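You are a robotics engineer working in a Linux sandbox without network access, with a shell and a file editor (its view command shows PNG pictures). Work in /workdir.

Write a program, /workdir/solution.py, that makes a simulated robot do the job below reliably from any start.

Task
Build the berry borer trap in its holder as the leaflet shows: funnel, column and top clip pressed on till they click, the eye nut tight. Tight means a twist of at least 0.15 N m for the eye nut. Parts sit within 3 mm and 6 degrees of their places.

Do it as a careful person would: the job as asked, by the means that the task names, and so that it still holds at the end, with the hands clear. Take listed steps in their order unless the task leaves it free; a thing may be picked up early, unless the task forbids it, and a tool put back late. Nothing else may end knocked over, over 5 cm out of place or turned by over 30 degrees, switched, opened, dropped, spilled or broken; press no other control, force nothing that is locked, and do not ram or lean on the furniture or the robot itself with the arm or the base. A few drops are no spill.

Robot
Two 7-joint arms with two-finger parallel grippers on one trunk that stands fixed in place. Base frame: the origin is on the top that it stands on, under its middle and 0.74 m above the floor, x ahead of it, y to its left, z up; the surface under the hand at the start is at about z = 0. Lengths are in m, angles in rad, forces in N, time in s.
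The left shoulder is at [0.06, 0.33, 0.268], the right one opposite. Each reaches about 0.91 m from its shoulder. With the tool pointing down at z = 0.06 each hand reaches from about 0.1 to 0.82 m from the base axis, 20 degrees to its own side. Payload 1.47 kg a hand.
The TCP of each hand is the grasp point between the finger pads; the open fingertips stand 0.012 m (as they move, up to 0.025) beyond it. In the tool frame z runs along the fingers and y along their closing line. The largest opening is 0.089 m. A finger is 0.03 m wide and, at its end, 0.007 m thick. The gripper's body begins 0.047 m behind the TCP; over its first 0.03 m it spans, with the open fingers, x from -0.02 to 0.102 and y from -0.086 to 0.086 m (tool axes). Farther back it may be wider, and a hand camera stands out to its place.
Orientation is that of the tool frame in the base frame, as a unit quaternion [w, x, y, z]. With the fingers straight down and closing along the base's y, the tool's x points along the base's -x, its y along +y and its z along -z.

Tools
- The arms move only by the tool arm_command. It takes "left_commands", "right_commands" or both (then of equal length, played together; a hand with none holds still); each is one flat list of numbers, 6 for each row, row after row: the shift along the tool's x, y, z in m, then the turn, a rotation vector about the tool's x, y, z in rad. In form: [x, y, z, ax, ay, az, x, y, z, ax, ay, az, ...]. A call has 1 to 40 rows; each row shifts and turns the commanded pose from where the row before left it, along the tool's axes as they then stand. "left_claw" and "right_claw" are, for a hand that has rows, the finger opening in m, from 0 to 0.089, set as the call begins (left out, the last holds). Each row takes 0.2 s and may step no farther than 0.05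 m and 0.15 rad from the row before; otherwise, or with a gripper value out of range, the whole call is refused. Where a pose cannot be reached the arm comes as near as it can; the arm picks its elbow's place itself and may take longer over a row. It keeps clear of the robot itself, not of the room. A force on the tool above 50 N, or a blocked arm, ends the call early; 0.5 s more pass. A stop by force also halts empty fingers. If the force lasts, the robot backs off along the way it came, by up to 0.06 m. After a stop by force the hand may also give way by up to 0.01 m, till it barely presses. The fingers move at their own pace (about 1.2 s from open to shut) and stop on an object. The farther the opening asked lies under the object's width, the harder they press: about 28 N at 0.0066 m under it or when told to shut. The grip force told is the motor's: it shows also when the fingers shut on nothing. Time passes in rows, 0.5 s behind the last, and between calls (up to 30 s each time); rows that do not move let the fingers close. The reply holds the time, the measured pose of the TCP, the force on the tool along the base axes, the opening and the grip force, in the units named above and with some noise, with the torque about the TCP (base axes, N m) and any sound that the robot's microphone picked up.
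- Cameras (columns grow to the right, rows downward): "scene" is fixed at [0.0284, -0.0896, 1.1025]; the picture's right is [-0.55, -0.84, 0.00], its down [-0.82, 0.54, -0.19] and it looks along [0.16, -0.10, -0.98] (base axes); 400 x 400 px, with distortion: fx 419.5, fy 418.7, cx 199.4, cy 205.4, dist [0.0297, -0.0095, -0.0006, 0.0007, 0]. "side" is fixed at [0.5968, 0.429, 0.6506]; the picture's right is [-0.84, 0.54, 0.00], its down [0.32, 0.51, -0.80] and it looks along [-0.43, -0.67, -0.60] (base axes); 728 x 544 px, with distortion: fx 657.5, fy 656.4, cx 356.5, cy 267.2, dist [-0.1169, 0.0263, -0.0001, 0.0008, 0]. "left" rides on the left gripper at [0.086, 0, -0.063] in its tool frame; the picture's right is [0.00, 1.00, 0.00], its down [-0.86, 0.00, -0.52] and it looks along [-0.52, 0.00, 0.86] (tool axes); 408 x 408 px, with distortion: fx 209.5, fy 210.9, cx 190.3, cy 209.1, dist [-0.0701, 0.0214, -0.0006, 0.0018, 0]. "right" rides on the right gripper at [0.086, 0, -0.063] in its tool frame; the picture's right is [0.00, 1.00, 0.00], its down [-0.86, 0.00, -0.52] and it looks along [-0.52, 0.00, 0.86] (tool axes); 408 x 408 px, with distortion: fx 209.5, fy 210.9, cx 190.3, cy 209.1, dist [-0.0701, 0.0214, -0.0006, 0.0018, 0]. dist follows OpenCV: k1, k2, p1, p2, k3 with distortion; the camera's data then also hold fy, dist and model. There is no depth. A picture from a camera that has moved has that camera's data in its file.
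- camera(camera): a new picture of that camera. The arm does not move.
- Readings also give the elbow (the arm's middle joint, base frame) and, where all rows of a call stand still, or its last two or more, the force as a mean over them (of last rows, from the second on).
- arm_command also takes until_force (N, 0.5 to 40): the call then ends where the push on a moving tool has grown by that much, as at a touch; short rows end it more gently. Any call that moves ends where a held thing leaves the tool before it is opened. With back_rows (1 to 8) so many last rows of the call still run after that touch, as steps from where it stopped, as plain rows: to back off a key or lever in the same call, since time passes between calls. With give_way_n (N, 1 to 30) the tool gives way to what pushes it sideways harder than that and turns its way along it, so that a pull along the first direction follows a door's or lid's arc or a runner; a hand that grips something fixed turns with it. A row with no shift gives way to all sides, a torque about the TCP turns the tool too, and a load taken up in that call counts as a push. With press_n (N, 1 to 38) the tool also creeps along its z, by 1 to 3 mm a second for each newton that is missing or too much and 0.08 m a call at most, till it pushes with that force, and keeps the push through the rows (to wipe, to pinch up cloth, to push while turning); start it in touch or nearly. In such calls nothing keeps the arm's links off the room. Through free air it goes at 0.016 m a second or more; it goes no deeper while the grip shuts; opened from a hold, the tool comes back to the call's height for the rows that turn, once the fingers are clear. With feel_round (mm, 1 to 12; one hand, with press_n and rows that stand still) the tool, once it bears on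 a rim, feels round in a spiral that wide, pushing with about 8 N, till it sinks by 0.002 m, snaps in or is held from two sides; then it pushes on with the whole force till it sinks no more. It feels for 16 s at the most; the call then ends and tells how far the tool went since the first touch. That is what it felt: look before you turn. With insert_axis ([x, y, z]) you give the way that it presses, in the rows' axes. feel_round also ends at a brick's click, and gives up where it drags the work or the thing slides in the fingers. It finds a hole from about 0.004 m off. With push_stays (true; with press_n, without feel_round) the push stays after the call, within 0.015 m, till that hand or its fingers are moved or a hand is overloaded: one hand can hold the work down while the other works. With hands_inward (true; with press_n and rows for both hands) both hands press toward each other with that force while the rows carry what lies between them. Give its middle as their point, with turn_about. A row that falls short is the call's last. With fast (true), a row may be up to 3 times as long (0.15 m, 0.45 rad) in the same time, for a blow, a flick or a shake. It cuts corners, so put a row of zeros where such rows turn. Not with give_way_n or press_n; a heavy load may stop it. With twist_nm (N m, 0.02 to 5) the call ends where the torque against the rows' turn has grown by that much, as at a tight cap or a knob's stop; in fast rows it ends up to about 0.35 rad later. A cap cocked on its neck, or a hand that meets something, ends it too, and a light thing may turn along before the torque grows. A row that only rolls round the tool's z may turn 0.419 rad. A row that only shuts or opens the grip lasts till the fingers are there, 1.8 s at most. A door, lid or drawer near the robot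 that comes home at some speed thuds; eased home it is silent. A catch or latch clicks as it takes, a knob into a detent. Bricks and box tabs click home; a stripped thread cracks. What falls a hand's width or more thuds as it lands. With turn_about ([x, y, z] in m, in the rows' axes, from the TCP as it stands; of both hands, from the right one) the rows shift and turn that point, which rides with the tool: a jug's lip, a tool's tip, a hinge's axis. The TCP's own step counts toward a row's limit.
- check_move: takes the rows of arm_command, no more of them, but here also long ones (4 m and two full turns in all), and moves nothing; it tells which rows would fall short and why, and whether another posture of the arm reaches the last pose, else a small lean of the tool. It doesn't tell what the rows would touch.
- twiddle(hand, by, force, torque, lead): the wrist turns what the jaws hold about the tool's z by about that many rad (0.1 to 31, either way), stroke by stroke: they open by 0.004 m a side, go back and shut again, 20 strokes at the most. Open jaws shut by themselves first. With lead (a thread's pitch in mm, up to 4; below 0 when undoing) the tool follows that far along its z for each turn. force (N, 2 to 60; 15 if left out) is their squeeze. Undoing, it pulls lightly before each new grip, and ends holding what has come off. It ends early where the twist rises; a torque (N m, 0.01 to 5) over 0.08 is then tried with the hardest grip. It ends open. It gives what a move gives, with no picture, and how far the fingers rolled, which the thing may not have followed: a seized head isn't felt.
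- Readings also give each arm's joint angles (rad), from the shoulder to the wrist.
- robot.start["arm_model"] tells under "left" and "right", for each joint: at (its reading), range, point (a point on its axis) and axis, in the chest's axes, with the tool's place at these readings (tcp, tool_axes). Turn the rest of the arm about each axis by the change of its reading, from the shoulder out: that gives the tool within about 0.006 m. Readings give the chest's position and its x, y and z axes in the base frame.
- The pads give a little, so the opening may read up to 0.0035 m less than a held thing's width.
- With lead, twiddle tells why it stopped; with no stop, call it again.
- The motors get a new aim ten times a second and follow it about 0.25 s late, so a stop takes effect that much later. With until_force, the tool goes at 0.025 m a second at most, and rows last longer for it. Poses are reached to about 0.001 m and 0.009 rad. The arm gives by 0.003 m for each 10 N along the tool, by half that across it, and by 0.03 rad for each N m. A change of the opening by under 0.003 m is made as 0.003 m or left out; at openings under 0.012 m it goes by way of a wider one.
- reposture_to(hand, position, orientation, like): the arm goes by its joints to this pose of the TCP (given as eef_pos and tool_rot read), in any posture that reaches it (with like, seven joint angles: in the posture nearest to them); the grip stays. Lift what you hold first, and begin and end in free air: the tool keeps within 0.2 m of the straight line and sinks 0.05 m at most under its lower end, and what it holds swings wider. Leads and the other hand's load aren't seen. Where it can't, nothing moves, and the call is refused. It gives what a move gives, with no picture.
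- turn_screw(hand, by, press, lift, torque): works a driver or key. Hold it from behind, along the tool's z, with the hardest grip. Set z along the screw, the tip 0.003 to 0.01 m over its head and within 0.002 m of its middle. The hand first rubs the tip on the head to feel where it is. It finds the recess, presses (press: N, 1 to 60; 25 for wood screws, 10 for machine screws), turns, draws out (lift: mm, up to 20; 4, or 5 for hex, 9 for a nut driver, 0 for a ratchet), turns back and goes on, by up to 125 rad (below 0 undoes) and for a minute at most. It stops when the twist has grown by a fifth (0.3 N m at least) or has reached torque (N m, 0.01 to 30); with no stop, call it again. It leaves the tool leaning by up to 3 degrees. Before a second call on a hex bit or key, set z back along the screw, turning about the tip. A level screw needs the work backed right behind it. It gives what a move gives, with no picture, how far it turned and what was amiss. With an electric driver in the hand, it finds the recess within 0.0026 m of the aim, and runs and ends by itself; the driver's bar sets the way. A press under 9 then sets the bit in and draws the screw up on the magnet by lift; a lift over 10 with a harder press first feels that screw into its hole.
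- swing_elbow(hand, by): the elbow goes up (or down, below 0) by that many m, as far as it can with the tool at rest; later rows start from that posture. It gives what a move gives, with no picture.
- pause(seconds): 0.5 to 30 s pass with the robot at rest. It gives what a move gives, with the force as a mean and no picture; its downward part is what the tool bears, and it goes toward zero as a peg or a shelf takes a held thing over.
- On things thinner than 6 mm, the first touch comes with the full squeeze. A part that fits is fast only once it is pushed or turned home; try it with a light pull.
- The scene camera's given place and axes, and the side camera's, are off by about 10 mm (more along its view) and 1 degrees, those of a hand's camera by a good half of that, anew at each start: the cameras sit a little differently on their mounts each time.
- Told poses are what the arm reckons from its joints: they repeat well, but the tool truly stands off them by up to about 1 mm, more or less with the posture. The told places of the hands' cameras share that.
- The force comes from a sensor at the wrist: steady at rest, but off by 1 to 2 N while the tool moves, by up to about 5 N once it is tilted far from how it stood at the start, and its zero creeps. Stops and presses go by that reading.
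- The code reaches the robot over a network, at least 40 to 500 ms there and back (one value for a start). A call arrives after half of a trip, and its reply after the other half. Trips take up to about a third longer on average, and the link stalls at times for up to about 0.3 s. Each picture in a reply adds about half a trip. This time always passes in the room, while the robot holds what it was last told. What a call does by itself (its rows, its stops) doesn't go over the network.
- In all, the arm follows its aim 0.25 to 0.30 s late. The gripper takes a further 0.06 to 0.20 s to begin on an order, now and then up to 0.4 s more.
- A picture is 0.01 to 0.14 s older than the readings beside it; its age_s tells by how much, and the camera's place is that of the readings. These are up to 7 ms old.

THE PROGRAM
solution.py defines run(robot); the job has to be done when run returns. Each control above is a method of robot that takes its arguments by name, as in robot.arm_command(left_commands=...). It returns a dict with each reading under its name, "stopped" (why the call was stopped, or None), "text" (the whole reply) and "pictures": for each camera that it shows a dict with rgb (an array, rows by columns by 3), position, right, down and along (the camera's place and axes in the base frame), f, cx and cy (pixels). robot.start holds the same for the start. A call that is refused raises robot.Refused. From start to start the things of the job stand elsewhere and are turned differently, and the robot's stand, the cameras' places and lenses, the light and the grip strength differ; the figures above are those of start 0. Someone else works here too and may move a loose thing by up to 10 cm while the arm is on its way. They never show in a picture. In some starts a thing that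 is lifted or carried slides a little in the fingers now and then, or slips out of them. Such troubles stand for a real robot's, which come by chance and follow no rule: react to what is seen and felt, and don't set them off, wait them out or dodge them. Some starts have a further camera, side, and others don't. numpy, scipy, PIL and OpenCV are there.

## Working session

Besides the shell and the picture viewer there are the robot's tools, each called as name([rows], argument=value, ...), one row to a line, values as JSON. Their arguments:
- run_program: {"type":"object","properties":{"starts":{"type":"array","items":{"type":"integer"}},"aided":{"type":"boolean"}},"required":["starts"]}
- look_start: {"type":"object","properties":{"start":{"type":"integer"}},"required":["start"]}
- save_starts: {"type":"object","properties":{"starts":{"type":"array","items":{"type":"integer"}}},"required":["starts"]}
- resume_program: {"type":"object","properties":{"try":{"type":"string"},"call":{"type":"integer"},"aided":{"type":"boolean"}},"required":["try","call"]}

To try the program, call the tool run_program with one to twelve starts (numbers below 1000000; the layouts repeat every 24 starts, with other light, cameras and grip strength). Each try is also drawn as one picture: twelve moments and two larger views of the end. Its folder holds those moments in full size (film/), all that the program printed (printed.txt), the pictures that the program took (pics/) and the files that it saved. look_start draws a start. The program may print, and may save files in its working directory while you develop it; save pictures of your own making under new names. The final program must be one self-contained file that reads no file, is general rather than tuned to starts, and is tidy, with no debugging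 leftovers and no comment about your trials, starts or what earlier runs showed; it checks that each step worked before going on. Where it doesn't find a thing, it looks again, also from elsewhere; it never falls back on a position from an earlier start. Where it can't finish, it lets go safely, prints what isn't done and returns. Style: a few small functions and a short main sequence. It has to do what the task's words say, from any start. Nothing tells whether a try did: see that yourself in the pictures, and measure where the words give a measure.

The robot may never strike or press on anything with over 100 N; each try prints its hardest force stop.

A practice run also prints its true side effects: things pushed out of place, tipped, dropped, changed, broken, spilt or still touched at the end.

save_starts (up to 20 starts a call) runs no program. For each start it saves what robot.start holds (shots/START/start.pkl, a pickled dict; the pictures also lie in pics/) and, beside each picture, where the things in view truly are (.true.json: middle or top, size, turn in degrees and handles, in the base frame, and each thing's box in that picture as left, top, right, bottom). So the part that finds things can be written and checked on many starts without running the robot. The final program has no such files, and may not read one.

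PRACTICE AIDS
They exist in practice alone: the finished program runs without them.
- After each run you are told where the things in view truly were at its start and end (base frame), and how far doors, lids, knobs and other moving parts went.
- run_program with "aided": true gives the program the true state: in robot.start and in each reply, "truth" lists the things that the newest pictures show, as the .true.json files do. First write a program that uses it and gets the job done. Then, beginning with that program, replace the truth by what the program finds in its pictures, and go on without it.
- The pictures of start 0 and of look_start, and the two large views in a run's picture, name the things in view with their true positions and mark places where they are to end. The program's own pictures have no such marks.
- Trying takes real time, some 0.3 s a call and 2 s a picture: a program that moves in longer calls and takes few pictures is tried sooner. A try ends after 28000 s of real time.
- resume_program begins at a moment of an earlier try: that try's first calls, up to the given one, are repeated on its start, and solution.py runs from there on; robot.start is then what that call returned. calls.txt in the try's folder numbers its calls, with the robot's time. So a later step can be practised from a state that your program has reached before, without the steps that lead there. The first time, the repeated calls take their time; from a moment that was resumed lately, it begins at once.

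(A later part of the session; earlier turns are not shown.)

```bash
cd /workdir; cat src/f_cell.py src/e_arms.py
```

```text
# ---------------------------------------------------------------- the work cell

class Cell:
    """The robot and what is known of its surroundings."""

    def __init__(self, robot):
        self.robot, self.state, self.sounds = robot, dict(robot.start), []
        self.random = np.random.default_rng(0)
        self.arms = [Arm(self, "left"), Arm(self, "right")]
        self.room = [Thing(BENCH, np.eye(4)), Thing(CLUTTER, np.eye(4))]
        self.things = [Thing(MAST, np.eye(4))]  # all whose place is known
        self.trap = []  # the holder and the parts that are set
        self.slots = []  # the vanes' places in the rack

    def call(self, control, **arguments):
        reply = getattr(self.robot, control)(**arguments)
        self.state.update(reply)
        self.sounds += [line for line in reply["text"].splitlines() if line.startswith("heard")]
        return reply

    def heard(self, sound):
        return any(sound in line for line in self.sounds)

    def obstacles(self, *but):
        return self.room + [thing for thing in self.things if thing not in but]

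    def carrier(self, part):
        return next((arm for arm in self.arms if arm.load is part), None)

    def lose(self, part):
        for arm in self.arms:
            if arm.load is part:
                arm.load = None
        self.things.remove(part)
        raise Trouble(f"the {part.name} is not where it was")

    def look_at(self, target, distance, elevation, shunned=(), arms=None, beside=None):
        """A new picture of a point, if one can be had: from about so far and high, across the shunned directions."""
        choices = np.array(list(itertools.product(np.arange(16) * PI / 8, elevation + np.array([0, -0.22, 0.22]),
                                                  distance * np.array([1, 1.25, 1.55]), np.arange(4) * PI / 2)))
        cameras = np.array([pose(target) @ spin(Z, azimuth) @ spin(X, PI / 2 + high) @ shift(z=-far) @ spin(Z, roll)
                            @ spin(X, -0.15) for azimuth, high, far, roll in choices])
        ways, sights = (cameras @ inv(CAMERA))[:, None], cameras[:, :3, 3] - target
        lines = np.dstack([target + np.linspace(0.4, 1, 10)[:, None] * sights[:, None], np.full((len(ways), 10), 0.015)])
        cosines = [unit(sights[:, :2]) @ unit(direction[:2] + 1e-9) for direction in shunned]
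        costs = (2 * np.abs(choices[:, 1] - elevation) + 2 * (choices[:, 2] / distance - 1)
                 + sum(2 * cosine ** 2 + 2 * (cosine > 0.85) for cosine in cosines)
                 + 4 * (room_among(lines, [thing for thing in self.things if thing not in self.trap]) < 0)
                 + (0 if beside is None else 4 * (room_between(lines, beside) < 0)))
        plans = []
        for arm in arms or self.arms:
            own = costs + 0.5 * (1 - ways[:, 0, :3, 2] @ unit(target - arm.chain.points[1] - 0.3 * Z))
            plans.append((0 if arms else arm.reach(ways, arm.tool_balls(), self.obstacles(), own)[1].min(), arm, own))
        for _, arm, own in sorted(plans, key=FIRST):
            if arm.go_to_any(ways, own, beside) is not None:
                return [arm.look()]
        return []

    def look_round(self, target, distance, elevation):
        """New pictures of a point from three sides, less what is known in them."""
        views = []
        for _ in range(3):
            views += self.look_at(target, distance, elevation, [view.eye - target for view in views])
        return [view.without(self.things) for view in views]

    def seek(self, thing, places=()):
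        """Look for a thing round where it was, then all over the bench; whatever may be it is looked at closely."""
        kind, last, views = thing.kind, thing.middle * [1, 1, 0], []
        stations = [np.array([x, y, 0]) for x in (0.15, 0.5) for y in (-0.55, -0.18, 0.2)]
        alike = [other for other in self.things if other.kind.berth or other.kind.colour is kind.colour]
        hiding = [apply(other.pose @ turn, np.array([25, 25, 55]) * MM)
                  for other in alike if other.kind is FUNNEL for turn in spins(4)]
        for rounds, station in enumerate([last] + sorted(stations, key=lambda station: np.linalg.norm(station - last))):
            views += self.look_round(station, 0.32, 1.1)
            spots = [*likely_spots(kind, np.arange(0.01, 0.24, 0.02), views, alike)[:2],
                     *likely_spots(kind, [0.01], views, self.things)[:2 + rounds]]
            for where in (spots[:1], spots[1:], hiding):
                rating, found = best_sighting(kind, places, where, views, self.things)
                if rating > 0.1:
                    views += self.look_round(found.middle, 0.15 + kind.shape.radius, 0.9)
                    rating, found = best_sighting(kind, places, [found.middle], views, self.things)
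                    if rating > max(0.26 - 0.02 * rounds, PLAUSIBLE):
                        thing.pose = found.pose
                        self.things.append(thing)
                        return thing
        raise Trouble(f"the {thing.name} is nowhere to be seen")

    def find(self, kind, views):
        """Find a thing that stands in its usual way in some pictures, else seek it."""
        best = 0.0, Thing(kind, shift(0.35, -0.15))
        for result in usual_sightings(kind, views, self.things):
            best = max(best, result, key=FIRST)
            if best[0] > SURE:
                self.things.append(best[1])
                return best[1]
        return self.seek(best[1], [best[1].pose])

    def panorama(self):
        for arm in self.arms:
            arm.glide(shift(z=0.4 - arm.tool[2, 3]) @ arm.aim)
        views = []
        for roll, arm in itertools.product(spins(4), self.arms):
            station = shift(0.32, 0.62 * arm.chain.points[0, 1], 0.4) @ spin(Z, 0.3) @ roll @ DOWN
            arm.go_to_any(station[None, None], beside=arm.other.body())
            views.append(arm.look())
        return views

    def adjust(self, views, things, reaches):
        """Fit things on the bench and the cameras' mounts together."""
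        slacks = [Slack(*ON_BENCH, pose(thing.middle), [thing]) for thing in things]
        fit(views, things, slacks + list(dict.fromkeys(view.mount for view in views)), self.things, reaches)

    def calibrate(self, arm, holder, views):
        """Find how a camera sits: add close pictures of the holder to the views, and fit them from many guesses."""
        for _ in range(2):
            views += self.look_at(holder.middle, 0.2, 1.0, [views[-1].eye - holder.middle], [arm])
        own, best = [view for view in views if view.mount is arm.mount], (0, np.zeros(6), holder.pose)
        for holder.pose in [holder.pose] * 16:
            arm.mount.found = best[1] + 0.7 * self.random.normal(size=6)
            self.adjust(own, [holder], (14, 14, 10, 10, 7, 7, 4, 4, 2.5, 1.5))
            best = max(best, (agreement(holder, own, self.things)[0], arm.mount.found, holder.pose), key=FIRST)
        _, arm.mount.found, holder.pose = best
        for view in own:
            view.drift.found = np.zeros(6)

    def find_vanes(self, views):
        """Find the four vanes, as one row that may at first be seen a slot off, and their rack."""
        row = self.find(ROW, views)
        self.things.remove(row)
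        row = max([sighting(ROW, row.pose @ shift(y=k * SLOT_PITCH), views, self.things) for k in range(-2, 3)], key=FIRST)[1]
        self.slots = [row.pose @ slot for slot in SLOTS]
        vanes = [Thing(VANE, slot) for slot in self.slots]
        racks = [Thing(RACK, row.pose @ shift(y=side * SLOT_PITCH / 2)) for side in (-1, 1)]
        self.things += vanes + [max(racks, key=lambda rack: agreement(rack, views, self.things + vanes)[0])]
        return vanes

    def survey(self, kinds):
        """Find the holder, the leaflet and the wall behind it, calibrate the cameras, and find the parts."""
        views = self.panorama()
        leaflet = self.find(LEAFLET, views)
        back = leaflet.pose[:3, 1]
        depth = max([leaflet.middle @ back + 0.13] + [arm.chain.points[0] @ back + 0.17 for arm in self.arms])
        self.room[1:] = Thing(WALL, pose(depth * back, leaflet.pose[:3, :3])), Thing(CLUTTER, shift(-0.3, 0, -0.19))
        holder = self.find(HOLDER, views)
        self.trap = [holder]
        for arm in self.arms:
            self.calibrate(arm, holder, views)
        search(leaflet, views, self.things, pose(leaflet.middle), 0.015, 0, ON_BENCH)
        vanes = self.find_vanes(views)
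        parts = [self.find(kind, views) for kind in kinds]
        self.adjust(views, [holder] + parts, (2.5, 2.5, 1.5, 1.5))
        self.room.pop()
        return parts + vanes

    def see_again(self, part, views):
        """Fit a loose part to close pictures; tells whether it is there."""
        turn = PI if 0.2 < lean_of(part.pose) < PI - 0.2 else PI / max(part.kind.symmetry, 4)
        trust = 1 if part.kind is COLUMN else 1.15  # from afar, the column's ends look alike
        return search(part, views, self.things, pose(part.middle), 10 * MM, turn, ON_BENCH, trust) > PLAUSIBLE

    def trap_slacks(self):
        """The jar has play in the holder, and each part may sit a little off with all that it bears."""
        return [Slack(*((0.6 * MM, (0.5, 0.5, 1.5)) if thing.kind is JAR else (0.3 * MM, 0.2)), thing.pose,
                      self.trap[i:] if thing.kind in (JAR, FUNNEL, COLUMN, CLIP) else [thing])
                for i, thing in enumerate(self.trap) if i]

    def see_load(self, arm, views):
        """Measure where a held part is against the trap, wherever it has slid; tells whether it was seen."""
        part = arm.load
        frame = pose(part.middle, (arm.tool @ spin(X, PI / 2))[:3, :3])
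        fit(views, self.trap, self.trap_slacks(), self.things)
        rating = search(part, views, self.things, frame, 22 * MM, PI if part.kind is COLUMN else 0.7, IN_HAND, 1.15)
        if part.kind.rolls:
            rating = search(part, views, self.things, part.pose, 0, PI / part.kind.symmetry, (MM, (1, 1, 15)), 1.03)
        if rating < PLAUSIBLE:
            part.pose = arm.tool @ arm.hold
            return False
        fit(views, self.trap + [part], self.trap_slacks() + [Slack(*narrowed(IN_HAND), frame, [part])], self.things)
        arm.hold = inv(arm.tool) @ part.pose
        return True

# ---------------------------------------------------------------- arms

CAMERA = pose((0.086, 0, -0.063), unit(np.array([[0, 1, 0], [-0.856, 0, -0.517], [-0.517, 0, 0.856]])).T)


class Chain:
    """Kinematics of one arm, for many postures at once."""

    def __init__(self, start, hand):
        model = start["arm_model"][hand]
        chest = pose(start["chest position"], np.array(start["chest axes"]).T)
        self.at, (self.low, self.high) = np.array(model["at"]), np.array(model["range"]).T
        self.points = apply(chest, np.array(model["point"]))
        self.axes = unit(np.array(model["axis"]) @ chest[:3, :3].T)
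        self.tool = chest @ pose(model["tcp"], Rotation.from_matrix(np.array(model["tool_axes"]).T).as_matrix())
        x, y, _ = self.points[0]
        self.base = np.array([(x, y, z, 0.066) for z in (0, 0.05, 0.1, 0.15, 0.2)] + [(x - 0.075, y, 0.03, 0.035)])

    def forward(self, q):
        """Tool poses, joint points and joint axes of the postures q."""
        R, t = np.tile(np.eye(3), (len(q), 1, 1)), np.zeros((len(q), 3))
        points, axes = np.empty((2, len(q), 7, 3))
        for i, angle in enumerate((q - self.at).T):
            points[:, i], axes[:, i] = R @ self.points[i] + t, R @ self.axes[i]
            R = R @ Rotation.from_rotvec(angle[:, None] * self.axes[i]).as_matrix()
            t = points[:, i] - R @ self.points[i]
        T = np.tile(np.eye(4), (len(q), 1, 1))
        T[:, :3, :3], T[:, :3, 3] = R, t
        return T @ self.tool, points, axes

    def spare(self, q):
        """How far each posture is from the nearest joint limit."""
        return np.minimum(q - self.low, self.high - q).min(-1)

    def solve(self, goals, q, rounds=10, swivel=None):
        """Postures near q that reach the goals, and whether they do; swivel draws the third joint to a value."""
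        for i in range(rounds):
            T, points, axes = self.forward(q)
            error = np.c_[goals[:, :3, 3] - T[:, :3, 3], 0.3 * turn_of(goals @ T.transpose(0, 2, 1))][..., None]
            J = np.concatenate([np.cross(axes, T[:, None, :3, 3] - points), 0.3 * axes], 2).transpose(0, 2, 1)
            wish = np.zeros((len(q), 7, 1))
            if swivel is not None and i < rounds - 6:
                wish[:, 2, 0] = swivel - q[:, 2]
            Jt = J.transpose(0, 2, 1)
            step = (wish + Jt @ np.linalg.solve(J @ Jt + 2e-4 * np.eye(6), error - J @ wish))[..., 0]
            q = q + step * np.minimum(1, 0.5 / (np.abs(step).max(1, keepdims=True) + 1e-9))
            if swivel is not None:
                q[:, 4::2] = (q[:, 4::2] + PI) % (2 * PI) - PI
        return q, (np.linalg.norm(error[..., 0], axis=1) < MM) & (self.spare(q) > 0.07)

    def postures(self, goals):
        """Postures that reach the goals, with several elbow swivels and wrist flips, and their goals' indices."""
        index, swivel, flip = np.array(list(itertools.product(range(len(goals)), (0, -0.6, 0.6), (0, 1)))).T
        index, sense = index.astype(int), np.sign(self.axes[0, 2])
        wrist = goals[index, :3, 3] - 0.25 * goals[index, :3, 2] - self.points[0]
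        q = np.tile([0, -0.2, 0, 1.8, 0, 1.4, 0], (len(index), 1))
        q[:, 0] = (np.arctan2(wrist[:, 1], wrist[:, 0]) - 0.9 * swivel) * sense
        q[:, 2], q[:, 4], q[:, 5] = swivel * sense, flip * PI, 1.4 - 2.4 * flip
        roll = self.forward(q)[0][:, :3, :3].transpose(0, 2, 1) @ goals[index, :3, :3]
        q[:, 6] = np.arctan2(roll[:, 1, 0] - roll[:, 0, 1], roll[:, 0, 0] + roll[:, 1, 1]) * sense
        q, good = self.solve(goals[index], q, 22, swivel * sense)
        return index[good], q[good]

    def links(self, q):
        """The tool poses, and balls that cover the shoulder and upper arm, the forearm, and the wrist."""
        T, p, a = self.forward(q)
        upper = [(p[:, 1] + s * a[:, 1], 0.068) for s in (-0.035, 0.035)]
        upper += [(p[:, 1] + s * (p[:, 3] - p[:, 1]), 0.085) for s in (0.35, 0.7)]
        fore = [(p[:, 3] + s * (p[:, 5] - p[:, 3]), r) for s, r in ((0, 0.1), (0.25, 0.1), (0.5, 0.085), (0.75, 0.08))]
        wrist = [(p[:, 5], 0.075)] + [(p[:, 6] - s * T[:, :3, 2], 0.055) for s in (0.1, 0.04)]
        return T, *(np.stack([np.c_[c, np.full(len(q), r)] for c, r in part], 1) for part in (upper, fore, wrist))


class Arm:
    """One arm with its gripper and its camera."""

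    def __init__(self, cell, hand):
        self.cell, self.hand, self.chain = cell, hand, Chain(cell.state, hand)
        self.aim = self.tool  # the commanded pose, from which rows count
        self.mount = Slack((4 * MM, 4 * MM, 10 * MM), 0.7)  # how the camera truly sits
        self.load = self.hold = None  # the held thing, and its pose in the tool frame
        self.failures = []  # tool poses that it did not get to

    def reading(self, name):
        return np.array(self.cell.state[f"{self.hand}_{name}"])

    @property
    def other(self):
        return next(arm for arm in self.cell.arms if arm is not self)

    @property
    def tool(self):
        return pose(self.reading("eef_pos"), Rotation.from_quat(np.roll(self.reading("tool_rot"), -1)).as_matrix())

    @property
    def posture(self):
        return self.reading("joint angles")

    def tool_balls(self):
        balls = hand_balls(self.reading("width"))
        return np.vstack([balls, carried(self.hold, self.load.kind.shape.balls)]) if self.load else balls

    def body(self, q=None, tool_balls=None):
        """Balls that cover the arm, its hand and its load: as it stands, or in given postures."""
        T, *links = self.chain.links(self.posture[None] if q is None else q)
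        balls = np.concatenate([*links, carried(T, self.tool_balls() if tool_balls is None else tool_balls)], 1)
        return balls[0] if q is None else balls

    def others_balls(self, beside):
        """The part of the other arm that cannot make way, and further balls."""
        return np.vstack([self.other.chain.base, [*self.other.chain.points[1], 0.11]] + ([] if beside is None else [beside]))

    def room(self, q, tool_balls, things, beside=None):
        """For each posture, the least distance to some things, to the robot itself and to further balls."""
        T, upper, fore, wrist = self.chain.links(q)
        hand = np.concatenate([wrist, carried(T, tool_balls)], 1)
        moving = np.concatenate([upper[:, 2:], fore, hand], 1)
        return np.min([room_among(moving, things), room_between(moving, self.others_balls(beside)),
                       room_between(hand, self.chain.base), room_between(hand, upper),
                       room_between(hand[:, 3:], fore[:, :3]) + 0.03], 0)

    def reach(self, ways, tool_balls, things, costs=0.0, beside=None, count=60):
        """For the cheapest of some ways, the best posture to begin each, and the cost: infinite where there is none.

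        A way is a row of tool poses, short straight moves apart.
        """
        balls = np.broadcast_to(tool_balls, (len(ways), *tool_balls.shape[-2:]))
        best, totals, costs = np.zeros((len(ways), 7)), np.full(len(ways), np.inf), np.broadcast_to(costs, len(ways))
        tried = np.argsort(costs, kind="stable")[:np.isfinite(costs).sum()]
        for k in (1, 0)[-ways.shape[1]:]:
            hands = carried(ways[tried[:25 * count], k], balls[tried[:25 * count]])
            tried = tried[:25 * count][(room_among(hands, things, MM) > 0)
                                       & (room_between(hands, self.others_balls(beside)) > 0)]
        tried = tried[:count]
        if len(tried):
            index, q = self.chain.postures(ways[tried, 0])
            index, further, room, spare = tried[index], q, np.inf, np.inf
            for poses in np.moveaxis(ways[index], 1, 0) if len(q) else ():
                before, (further, good) = further, self.chain.solve(poses, further, 8)
                good &= np.abs(further - before).max(1) < 1
                room = np.minimum(room, np.where(good, self.room(further, balls[index], things, beside), -1))
                spare = np.minimum(spare, self.chain.spare(further))
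            cost = (0.4 * np.abs(q[:, 2]) + 0.1 * np.abs(q[:, 4]) + 0.03 * np.abs(q - self.posture).sum(1)
                    + 3 * np.maximum(0.3 - spare, 0) + np.where(room > 0, 0.004 / (room + 0.003), np.inf))
            order = np.argsort(-cost)
            best[index[order]], totals[index[order]] = q[order], cost[order]
        return best, totals + costs + self.doubts(ways)

    def doubts(self, ways):
        """A cost for each way that is like one that has failed."""
        gaps = [gap(ways, failed) for failed in self.failures]
        return sum(2 * ((distance < 0.02) & (angle < 0.3)).any(1) for distance, angle in gaps)

    def steer(self, goal, control, **arguments):
        """Call a control that takes the tool toward a pose; tells why the move was stopped, if it was."""
        stopped = self.cell.call(control, **arguments)["stopped"]
        self.aim = between(goal, self.tool, 0.3 if gap(goal, self.tool)[0] < 1.2 * MM and not stopped else 1)
        if self.load:
            self.load.pose = self.tool @ self.hold
        for arm in self.cell.arms:
            if arm.load and arm.reading("width") < MM:
                self.cell.lose(arm.load)
        return stopped

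    def glide(self, goal, step=0.025, turn=0.1, **options):
        """Move straight toward a pose, in rows of a given size; tells why the move was stopped, if it was."""
        distance, angle = gap(self.aim, goal)
        count = max(1, int(np.ceil(max(distance / step, angle / turn))))
        way = [between(self.aim, goal, i / count) for i in range(min(count, 40) + 1)]
        rows = [inv(a) @ b for a, b in zip(way, way[1:])]
        commands = {f"{self.hand}_commands": [round(float(v), 7) for row in rows for v in (*row[:3, 3], *turn_of(row))]}
        stopped = self.steer(way[-1], "arm_command", **commands, **options)
        if count > 40 and not stopped and gap(way[-1], self.tool)[0] < 5 * MM:
            return self.glide(goal, step, turn, **options)
        return stopped

    def move(self, goal):
        """Move straight to a pose through free air."""
        for _ in range(2):
            stopped = self.glide(goal)
            if stopped and "left the tool" not in stopped:  # which is also said of a thing that was only pressed on
                break
            if gap(goal, self.tool)[0] < 4 * MM:
                return
        self.failures.append(goal)
        raise Trouble(f"the {self.hand} hand did not get there ({stopped or 'out of reach'})")

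    def touch(self, goal, force, step=1.5 * MM):
        """Move slowly toward a pose, till something pushes back; tells whether it did."""
        return bool(self.glide(goal, step, until_force=force))

    def roll(self, goal, step, **options):
        """Roll about the tool's z, in steps of an angle, to a pose; tells whether the twist stopped it."""
        change = inv(self.aim) @ goal
        angle = np.sign(step) * ((np.sign(step) * turn_of(change)[2] + 1) % (2 * PI) - 1)
        count = max(1, int(np.ceil(angle / step)))
        rows = [(*spin(Z, -angle * k / count)[:3, :3] @ change[:3, 3] / count, 0, 0, angle / count) for k in range(count)]
        return "torque" in (self.steer(goal, "arm_command", **{f"{self.hand}_commands": np.ravel(rows).tolist()}, **options) or "")

    def open(self, width):
        self.glide(self.aim, **{f"{self.hand}_claw": float(np.clip(width, 0, 0.089))})

    def back_off(self, part):
        """If the hand is close to something, or to where a part was, draw it straight up or back along the fingers."""
        poses = np.array([self.tool, shift(z=0.06) @ self.tool, self.tool @ shift(z=-0.05)])
        things = self.cell.obstacles(part) + ([] if self.cell.carrier(part) else [part])
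        room = room_among(carried(poses, self.tool_balls()), things, 0.02)
        if room.argmax():
            self.glide(poses[room.argmax()], 5 * MM, until_force=10)

    def leg_is_free(self, a, b, ends, room_at, berth):
        """Whether the joints may run straight from a to b; less room will do near the ends (x, y, z, room)."""
        q = np.linspace(a, b, int(np.abs(a - b).max() / 0.04) + 3)
        path = self.chain.forward(q)[0][:, :3, 3]
        astray = cdist(path, np.linspace(path[0], path[-1], 20)).min(1).max()
        if astray > 0.17 or path[:, 2].min() < min(path[0, 2], path[-1, 2]) - 0.04:
            return False
        need = np.minimum((0.15 * cdist(path, ends[:, :3]) + ends[:, 3] - 2 * MM).min(1), berth)
        return (room_at(q) > need).all()

    def waypoints(self, ends, count):
        """Postures to travel by: the ends drawn back, up and inward, and others scattered about and between them."""
        inward = np.array([0.35, self.chain.points[0, 1] / 2, 0])
        moved = [pose(rise * Z + pull * (inward - T[:3, 3] * [1, 1, 0])) @ T @ shift(z=-back)
                 for T in self.chain.forward(ends)[0]
                 for back, rise, pull in ((0, 0.05, 0), (0, 0.14, 0), (0.07, 0, 0), (0.12, 0.1, 0), (0, 0.2, 0.4))]
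        q, good = self.chain.solve(np.array(moved), np.repeat(ends, 5, 0))
        a, b = self.cell.random.choice(q[:5], count), self.cell.random.choice(q[5:], count)
        share, spread = self.cell.random.uniform((-0.3, 0.1), (1.3, 0.55), (count, 2)).T[..., None]
        scattered = a + np.clip(share, 0, 1) * (b - a) + spread * self.cell.random.normal(size=(count, 7))
        return np.vstack([q[good], scattered[self.chain.spare(scattered) > 0.07]])

    def go_by_joints(self, q):
        T = self.chain.forward(q[None])[0][0]
        quaternion = np.roll(Rotation.from_matrix(T[:3, :3]).as_quat(), 1)
        stopped = self.steer(T, "reposture_to", hand=self.hand, position=T[:3, 3].tolist(),
                             orientation=quaternion.tolist(), like=q.tolist())
        if stopped:
            raise Trouble(f"the {self.hand} arm was stopped on its way ({stopped})")

    def travel(self, goals, costs, count, berth):
        """Take a short free way over so many waypoints to one of some postures, the cheap first; tells which, or None."""
        balls, things, beside = self.tool_balls(), self.cell.obstacles(self.load), self.other.body()

        def room_at(q):
            return self.room(q, balls, things, beside)

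        nodes = np.vstack([self.posture, goals])
        ends = np.c_[self.chain.forward(nodes)[0][:, :3, 3], room_at(nodes)]
        costs = np.where(ends[1:, 3] > 0, 4 * costs, np.inf)
        ends, waypoints = ends[np.r_[True, ends[1:, 3] > 0]], self.waypoints(nodes, count)
        nodes = np.vstack([nodes, waypoints[room_at(waypoints) > 0.01]])
        lengths, here, free = cdist(*[nodes * [1.5, 1.5, 1, 1, 0.6, 0.6, 0.3]] * 2) + 0.5, 0, set()
        for _ in range(3 * count):
            distances, before = dijkstra(lengths, indices=here, return_predecessors=True)
            totals = distances[1:len(goals) + 1] + costs
            way = [totals.argmin() + 1]
            if way == [here] or np.isinf(totals.min()):
                break
            while way[0] != here:
                way.insert(0, before[way[0]])
            leg = next((leg for leg in zip(way, way[1:]) if leg not in free), None)
            if leg and self.leg_is_free(*nodes[list(leg)], ends, room_at, berth):
                free.add(leg)
                continue
            if not leg:
                try:
                    self.go_by_joints(nodes[way[1]])
                    here = way[1]
                    continue
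                except self.cell.robot.Refused:
                    leg = here, way[1]
            lengths[leg] = lengths[leg[::-1]] = np.inf
            lengths[:, list(leg)] += 0.15  # so that a hard goal is given up for an easier one
        return here - 1 if 0 < here <= len(goals) else None

    def make_room(self, q, way, margin):
        """Have the other arm retire if it is within a margin of a way that begins in a posture."""
        wanted = self.body(self.chain.solve(way, np.tile(q, (len(way), 1)))[0]).reshape(-1, 4)
        if room_between(wanted, self.other.body()) < margin and not self.other.retire(wanted):
            self.retire()
            self.other.retire(wanted)

    def go_to_any(self, ways, costs=0.0, beside=None, tool_balls=None):
        """Go to the beginning of the most convenient of some ways; tells which, or None.

        The other arm makes room, unless the ways are to lead past given balls.
        """
        tool_balls, things = self.tool_balls() if tool_balls is None else tool_balls, self.cell.obstacles(self.load)
        for count, margin, berth in ((50, 0.012, 0.025), (400, 0.3, 0.01)):
            q, totals = self.reach(ways, tool_balls, things, costs, beside, count)
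            if beside is None and np.isfinite(totals.min()):
                self.make_room(q[totals.argmin()], ways[totals.argmin()], margin)
                q, totals = self.reach(ways, tool_balls, things, np.where(np.isfinite(totals), costs, np.inf), self.other.body(), count)
            best = np.argsort(totals)[:np.isfinite(totals).sum()]
            best = best[~np.tril(cdist(q[best, :6], q[best, :6]) < 0.3, -1).any(1)][:12]
            reached = self.travel(q[best], totals[best], count // 2 + 20, berth) if len(best) else None
            if reached is not None:
                return best[reached]
        return None

    def retire(self, wanted=np.zeros((0, 4))):
        """Go up and to the arm's own side, out of the other's way and of the room that it wants; tells whether it did."""
        choices = np.array(list(itertools.product(range(-15, 106, 20), (0.3, 0.2), (0.35, 0.5), range(4))))
        side, base = np.sign(self.chain.points[0, 1]), self.chain.points[0] * [1, 1, 0]
        goals = np.array([pose(base, side * swing * DEG * Z) @ shift(out, 0, high) @ DOWN @ spin(Z, roll * PI / 2)
                          for swing, out, high, roll in choices])
        costs = np.abs(choices[:, :3] - (55, 0.3, 0.35)) @ (0.01, 2, 2)
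        return self.go_to_any(goals[:, None], costs, np.vstack([self.other.body(), wanted])) is not None

    def look(self):
        robot = [arm.chain.base for arm in self.cell.arms]
        robot += [arm.body(None, hand_balls(arm.reading("width"))[:-2 if arm is self else None]) for arm in self.cell.arms]
        return View(self.cell.call("camera", camera=self.hand)["pictures"][self.hand], self.mount, np.vstack(robot))
```

```bash
cd /workdir; cat src/d_sight.py
```

```text
# ---------------------------------------------------------------- sight

SURE, PLAUSIBLE = 0.29, 0.17  # agreements

# How loose a thing's pose is: in metres along three axes, and in degrees about them.
ON_BENCH = (0.02, 0.02, 0.3 * MM), (0.3, 0.3, 20)
IN_HAND = (0.01, 0.01, 1.5 * MM), (1, 1, 15)  # z along the closing line
ANYHOW = 0.01, 15


def narrowed(loose):
    """How loose a pose still is once it has been measured."""
    return np.minimum(loose[0], MM), np.minimum(loose[1], 1.5)


class Slack:
    """How far some things, or a camera, may be off along and about the axes of a frame."""

    def __init__(self, metres, degrees, frame=None, things=()):
        self.spread = np.r_[np.broadcast_to(metres, 3), np.broadcast_to(degrees, 3) * DEG]
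        self.frame, self.things = frame, things
        self.found = np.zeros(6)  # the correction so far, in units of the spread

    @property
    def pose(self):
        return pose(*(self.found * self.spread).reshape(2, 3))

    def correct(self, step):
        before = self.pose
        self.found = self.found + step
        for thing in self.things:
            thing.pose = self.frame @ self.pose @ inv(self.frame @ before) @ thing.pose


def sample(image, pixels):
    """The image's values at some pixels, interpolated."""
    flat = pixels.reshape(-1, pixels.shape[-2], 2).astype(np.float32)
    values = cv2.remap(image, flat, None, cv2.INTER_LINEAR, borderMode=cv2.BORDER_REPLICATE)
    return values.reshape(pixels.shape[:-1] + image.shape[2:])


class View:
    """A picture, with the robot as it stood."""

    def __init__(self, picture, mount, robot_balls):
        self.image = cv2.GaussianBlur(picture["rgb"].astype(np.float32), (0, 0), 0.6)
        axes = Rotation.from_matrix(np.c_[picture["right"], picture["down"], picture["along"]])
        self.told, self.mount, self.drift = pose(picture["position"], axes.as_matrix()), mount, Slack(0.8 * MM, 0.15)
        self.lens = np.array([[picture["f"], 0, picture["cx"]], [0, picture["fy"], picture["cy"]], [0, 0, 1]])
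        self.distortion = np.array(picture["dist"], float)
        grid = np.mgrid[1.5:self.image.shape[0]:4, 1.5:self.image.shape[1]:4][::-1].transpose(1, 2, 0)
        rays = cv2.undistortPoints(grid.reshape(-1, 1, 2), self.lens, self.distortion).reshape(grid.shape)
        rays = unit(np.dstack([rays, np.ones(grid.shape[:2])])) @ self.pose[:3, :3].T
        centres = robot_balls[:, :3] - self.eye
        along = rays @ centres.T
        struck = (along > 0) & ((centres ** 2).sum(1) - along ** 2 < (robot_balls[:, 3] + MM) ** 2)
        self.robot_depth = np.where(struck, along, 9).min(-1)
        colours = self.colours(self.image[2::4, 2::4])
        bench = (rays[..., 2] < -0.4) & (self.robot_depth == 9) & (np.abs(colours - BENCH_COLOUR[0]) < BENCH_COLOUR[1]).all(-1)
        self.bench_colour = np.median(np.vstack([colours[bench], np.tile(BENCH_COLOUR[0], (50, 1))]), 0)

    @property
    def pose(self):
        return self.told @ self.mount.pose @ self.drift.pose

    @property
    def eye(self):
        return self.pose[:3, 3]

    @staticmethod
    def colours(rgb):
        return np.log(rgb + 8) @ np.array([[1 / 3, 1, 0.5], [1 / 3, -1, 0.5], [1 / 3, 0, -1]], np.float32)

    def likeness(self, shades, rgb):
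        """How much some of the picture's values are like one of some shades, from 0 to 1."""
        seen = self.colours(rgb) - self.bench_colour
        return 1 / (1 + np.min([(((seen - mean) / spread) ** 2).mean(-1) for mean, spread in shades], 0) ** 3)

    def project(self, points):
        """The pixels of some points, and whether the picture shows them unhidden by the robot."""
        local = apply(inv(self.pose), points)
        x, y = (local[..., i] / np.maximum(local[..., 2], MM) for i in (0, 1))
        k1, k2, p1, p2, k3 = self.distortion
        r = np.minimum(x * x + y * y, 3)
        gain = 1 + r * (k1 + r * (k2 + r * k3))
        u = (x * gain + 2 * p1 * x * y + p2 * (r + 2 * x * x)) * self.lens[0, 0] + self.lens[0, 2]
        v = (y * gain + 2 * p2 * x * y + p1 * (r + 2 * y * y)) * self.lens[1, 1] + self.lens[1, 2]
        shown = (local[..., 2] > 0.02) & (u > 2) & (v > 2) & (u < self.image.shape[1] - 3) & (v < self.image.shape[0] - 3)
        depth = self.robot_depth[(v * shown / 4).astype(int), (u * shown / 4).astype(int)]
        return np.stack([u, v], -1), shown & ((local ** 2).sum(-1) < depth ** 2)

    def scale(self, point):
        """How many pixels a metre takes up at a point."""
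        return self.lens[0, 0] / np.linalg.norm(point - self.eye)

    def shows(self, points, things):
        """Whether the picture shows some points, unhidden by the robot and by some things."""
        shown, eye = self.project(points)[1], self.eye
        rays = unit(points - eye)
        for thing in things:
            shape, frame = thing.kind.shape, inv(thing.pose)
            near = shown & (np.linalg.norm(np.cross(rays, thing.middle - eye), axis=1) < shape.radius)
            if near.any():
                shown[near] = ~shape.hides(apply(frame, points[near]), apply(frame, eye), -0.1 * MM)
        return shown

    def outline(self, thing, others):
        """The points of a thing's outline that show, their pixels, and the outline's normals there."""
        points, along = thing.kind.shape.outline(apply(inv(thing.pose), self.eye))
        points, along = apply(thing.pose, points), along @ thing.pose[:3, :3].T
        shown = self.shows(points, [other for other in others if other is not thing])
        pixels = self.project(points[shown])[0]
        tangents = self.project(points[shown] + 0.1 * MM * along[shown])[0] - pixels
        return points[shown], pixels, unit(tangents[:, ::-1] * [1, -1] + 1e-12)

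    @cached_property
    def edges(self):
        """For each pixel, how much it lies on an edge, as a vector at twice the angle of the edge's normal."""
        scale = np.linalg.norm(self.image, axis=2, keepdims=True) + 40
        gx, gy = (cv2.Scharr(self.image, -1, *order) / (32 * scale) for order in ((1, 0), (0, 1)))
        doubled = np.dstack([(gx * gx - gy * gy).sum(2), 2 * (gx * gy).sum(2)])
        strength = np.sqrt(np.linalg.norm(doubled, axis=2)) + 1e-6
        return doubled / (strength * (cv2.dilate(strength, np.ones((3, 3))) + 0.02))[..., None]

    def without(self, things):
        """This view, less the edges that some things account for."""
        view, marks = copy.copy(self), np.ones(self.image.shape[:2], np.uint8)
        for thing in things:
            columns, rows = self.outline(thing, things)[1].round().astype(int).T
            marks[rows, columns] = 0
        view.edges = self.edges * cv2.erode(marks, None)[..., None]
        return view

    def uncovered(self, things):
        """For each pixel, whether neither the robot nor one of some things is there."""
        covered = cv2.resize((self.robot_depth < 9).astype(np.uint8), self.image.shape[1::-1])
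        for thing in things:
            for solid in (thing.kind.bulk if thing.kind.berth else thing.kind.shape).solids:
                corners = apply(thing.pose, solid.reshape(-1, 3))
                corners = np.vstack([corners, (corners + np.roll(corners, 1, 0)) / 2, (corners + corners[::-1]) / 2])
                corners = corners[apply(inv(self.pose), corners)[:, 2] > 0.02]
                if len(corners):
                    cv2.fillConvexPoly(covered, cv2.convexHull(self.project(corners)[0].round().astype(np.int32)), 1)
        return 1 - cv2.dilate(covered, None, iterations=2)

    def nearest_edges(self, pixels, normals, reach):
        """How far along each normal the best edge lies, and how clear it is."""
        steps = np.arange(-reach - 1, reach + 1.01, 0.5)
        line = pixels[:, None] + steps[:, None] * normals[:, None]
        profile = sum(sample(self.image, line + k * normals[:, None, ::-1] * [1, -1]) for k in (-1, 0, 1)) / 3
        slope = np.linalg.norm(profile[:, 2:] - profile[:, :-2], axis=-1)
        before, here, after = slope[:, :-2], slope[:, 1:-1], slope[:, 2:]
        contrast = (here >= before) * (here > after) * here / (np.linalg.norm(profile[:, 2:-2], axis=-1) + 40)
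        offsets = steps[2:-2] + 0.25 * (before - after) / np.minimum(before - 2 * here + after, -1e-6)
        best = np.arange(len(pixels)), (np.sqrt(contrast) * np.exp(-(steps[2:-2] / reach) ** 2)).argmax(1)
        return np.clip(offsets[best], -reach, reach), np.minimum(contrast[best] / 0.1, 1) ** 2


def fit(views, things, slacks, others, reaches=(4, 2.5, 1.5, 1.5)):
    """Correct the slacks, and each view's drift, till the things' outlines lie on the pictures' edges."""
    slacks = list(slacks) + [view.drift for view in views]
    for reach in reaches:
        blocks = []
        for view, thing in itertools.product(views, things):
            points, pixels, normals = view.outline(thing, others)
            if len(points) < 5:
                continue
            moved = view.project(points + 0.01 * MM * np.eye(3)[:, None])[0]
            gradient = ((moved - pixels) * normals).sum(-1).T / (0.01 * MM)
            rows = np.zeros((len(points), len(slacks), 6))
            for i, slack in enumerate(slacks):
                if thing in slack.things or slack in (view.mount, view.drift):
                    frame, sense = (slack.frame, 1) if slack.things else (view.pose, -1)
                    levers = np.stack([gradient, np.cross(points - frame[:3, 3], gradient)], 1) @ frame[:3, :3]
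                    rows[:, i] = sense * levers.reshape(-1, 6) * slack.spread
            blocks.append((rows.reshape(len(points), -1), *view.nearest_edges(pixels, normals, reach)))
        if not blocks:
            return
        rows, offsets, clarity = map(np.concatenate, zip(*blocks))
        found, step = np.concatenate([slack.found for slack in slacks]), np.zeros(rows.shape[1])
        for scale in np.array([2, 1, 1, 1]) * max(0.5, reach / 4):
            weighted = rows.T * (clarity / (1 + ((offsets - rows @ step) / scale) ** 2) ** 2 / (3 * scale) ** 2)
            step = np.linalg.solve(weighted @ rows + np.eye(len(step)), weighted @ offsets - found)
        for slack, part in zip(slacks, step.reshape(-1, 6)):
            slack.correct(part)


def agreement(thing, views, others, shifts=np.zeros((1, 3)), blurs=None):
    """How well a thing's outline and colour agree with the pictures, from 0 to 1, for each of some shifts."""
    sums, counts = np.zeros((2, len(shifts))), np.zeros((2, 1))
    for i, view in enumerate(views):
        points, _, normals = view.outline(thing, others)
        filling = apply(thing.pose, thing.kind.shape.filling)
        filling = filling[view.shows(filling, [other for other in others if other is not thing])]
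        if len(points) > 4 and len(filling):
            (x, y), stride = normals.T, len(points) // 120 + 1 if blurs else 1
            edges = sample(blurs[i] if blurs else view.edges, view.project(points[::stride] + shifts[:, None])[0])
            sums[0] += stride * (edges * np.c_[x * x - y * y, 2 * x * y][::stride]).sum((1, 2))
            sums[1] += view.likeness(thing.kind.colour, sample(view.image, view.project(filling + shifts[:, None])[0])).sum(1)
            counts += [[len(points)], [len(filling)]]
    outline, colour = sums / (counts + [[50], [3]])
    return outline * (0.25 + 0.75 * np.minimum(colour / 0.6, 1))


def best_fit(thing, guesses, views, others, axes, loose, reach):
    """Fit a thing from each of some poses, loose along and about some axes; returns the best agreement and its pose."""
    results, drifts = [(0.0, thing.pose)], [view.drift.found for view in views]
    for thing.pose in guesses:
        fit(views, [thing], [Slack(*loose, pose(thing.middle, axes), [thing])], others, (reach, reach, 2.5, 1.5))
        results.append((agreement(thing, views, others)[0], thing.pose))
        for view, drift in zip(views, drifts):
            view.drift.found = drift
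    return max(results, key=FIRST)


def search(thing, views, others, frame, span, turn, loose, trust=1.0):
    """Try a thing's poses across a frame's x-y plane and about its z axis, fit the best; returns its agreement.

    A pose close to its present one is preferred by the factor trust.
    """
    start, step, axes = thing.pose, max(span / 5, 2 * MM), frame[:3, :3]
    offsets = np.arange(-round(span / step), round(span / step) + 1) * step
    shifts = np.array(list(itertools.product(offsets, offsets))) @ axes[:, :2].T
    angles = np.linspace(-turn, turn, 2 * int(np.ceil(turn / max(2 * step / thing.kind.shape.radius, 0.07))) + 1)
    turned = [frame @ spin(Z, angle) @ inv(frame) @ start for angle in angles]
    widths = [step * view.scale(thing.middle) for view in views]
    blurs = [cv2.GaussianBlur(view.edges, (0, 0), 0.6 * width) for view, width in zip(views, widths)]
    scores = np.array([agreement(Thing(thing.kind, T), views, [o for o in others if o is not thing], shifts, blurs)
                       for T in turned]).reshape(len(angles), len(offsets), len(offsets))
    scores[scores < ndimage.maximum_filter(scores, 3)] = 0
    peaks = [pose(shifts[best % len(shifts)]) @ turned[best // len(shifts)]
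             for best in np.argsort(-scores, axis=None)[:4] if scores.flat[best] > 0.6 * scores.max() > 0]
    close = best_fit(thing, [start], views, others, axes, narrowed(loose), 3)
    anywhere = best_fit(thing, [start] + peaks, views, others, axes, loose, round(1.5 + np.median(widths)))
    rating, thing.pose = close if trust * close[0] > anywhere[0] else anywhere
    return rating


def search_anyhow(kind, spot, views, others):
    """The thing of a kind that agrees best with the pictures, near a spot and turned any way, and its agreement."""
    step = 1.5 * MM + kind.shape.radius / 14
    places = spot + step * np.mgrid[-8:9, -8:9, -8:9].reshape(3, -1).T
    lattice = np.mgrid[-11:12, -11:12].reshape(2, -1).T[:, None]
    turns = [pose(turn=turn) @ pose(-kind.shape.middle) for turn in Rotation.random(2400 // kind.symmetry, 0).as_matrix()]
    scores = np.zeros((len(turns), len(places)), np.float32)
    for view in views:
        width, centre = step * view.scale(spot), view.project(spot)[0]
        coloured = cv2.dilate(view.likeness(kind.colour, view.image), None, iterations=2).astype(np.float32)
        blur = cv2.GaussianBlur(view.edges * coloured[..., None], (0, 0), 0.6 * width)
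        nearest = cdist((view.project(places)[0] - centre) / width, lattice[:, 0]).argmin(1)
        for turn, score in zip(turns, scores):
            _, pixels, normals = view.outline(Thing(kind, pose(spot) @ turn), [])
            stride = len(pixels) // 80 + 1
            x, y = normals[::stride].T
            if len(x):
                edges = sample(blur, pixels[::stride] + width * lattice).reshape(len(lattice), -1)
                score += (edges @ np.c_[x * x - y * y, 2 * x * y].ravel())[nearest] / (len(x) + 10)
    guesses = [pose(places[scores[i].argmax()]) @ turns[i] for i in np.argsort(-scores.max(1))[:24]]
    thing, reach = Thing(kind, guesses[0]), round(2 + 1.3 * step * views[0].scale(spot))
    rating, thing.pose = best_fit(thing, guesses, views, others, np.eye(3), ANYHOW, reach)
    return rating, thing


def likely_spots(kind, heights, views, others):
    """The places at some heights where the pictures best show a patch of a kind's colour and size, beside other things."""
    step = max(4 * MM, kind.shape.radius / 10)
    points = np.stack(np.meshgrid(np.arange(-0.17, 1.05, step), np.arange(-0.9, 0.6, step), heights), -1).swapaxes(1, 2)
    votes, counts = np.zeros((2, *points.shape[:-1]))
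    for view in views:
        pixels, shown = view.project(points)
        weight = shown * sample(view.uncovered(others), pixels) / ((points - view.eye) ** 2).sum(-1)
        votes += weight * sample(view.likeness(kind.colour[:1], view.image), pixels)
        counts += weight
    votes /= counts + 2
    size = kind.shape.radius / step * np.array([1, 0, 1])
    patches = ndimage.gaussian_filter(votes, 0.3 * size) - ndimage.gaussian_filter(votes, size)
    patches[patches < ndimage.maximum_filter(patches, int(size[0]) + 2)] = 0
    best = np.argsort(-patches, axis=None)[:6]
    return points.reshape(-1, 3)[best[patches.flat[best] > 0.02]]


def best_views(thing, views, others):
    """The nearest of the views that show much of a thing."""
    filling, others = apply(thing.pose, thing.kind.shape.filling), [other for other in others if other is not thing]
    shares = [view.shows(filling, others).mean() for view in views]
    showing = [view for view, share in zip(views, shares) if share > 0.35 * max(shares)]
    return sorted(showing, key=lambda view: -view.scale(thing.middle))[:4 + int(20 * thing.kind.shape.radius)]


def sighting(kind, place, views, others, span=4 * MM, turn=0.0):
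    """The agreement of a thing of a kind that stands at about a place, and that thing."""
    thing = Thing(kind, place)
    views = best_views(thing, views, others)
    rating = search(thing, views, others, pose(thing.middle), span, turn, ON_BENCH) if views else 0.0
    return rating if len(views) > 1 else min(rating, PLAUSIBLE), thing


def sighting_at_rest(kind, rest, spot, views, others):
    turn = PI / kind.symmetry if lean_of(rest) % PI < 0.01 else PI
    return sighting(kind, pose(spot * [1, 1, 0]) @ rest, views, others, 5 * MM + 0.55 * kind.shape.radius, turn)


def usual_sightings(kind, views, others):
    """Sightings of a thing that stands on the bench in its usual way."""
    for spot in likely_spots(kind, [apply(kind.rests[0], kind.shape.filling)[:, 2].mean()], views, others):
        yield sighting_at_rest(kind, kind.rests[0], spot, views, others)


def best_sighting(kind, places, spots, views, others):
    """The best sighting at some places, or near some spots: at rest on the bench or, if that agrees better, anyhow."""
    results = [(0.0, None)] + [sighting(kind, place, views, others) for place in places]
    for spot in spots:
        if spot[2] < kind.shape.radius + 0.04:
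            results += [sighting_at_rest(kind, rest, spot, views, others) for rest in kind.rests]
        near = best_views(Thing(kind, pose(spot - kind.shape.middle)), views, others)
        if kind.pinches and len(near) > 1:
            rating, thing = search_anyhow(kind, spot, near, others)
            results.append((rating / 1.15, thing))
    return max(results, key=FIRST)
```

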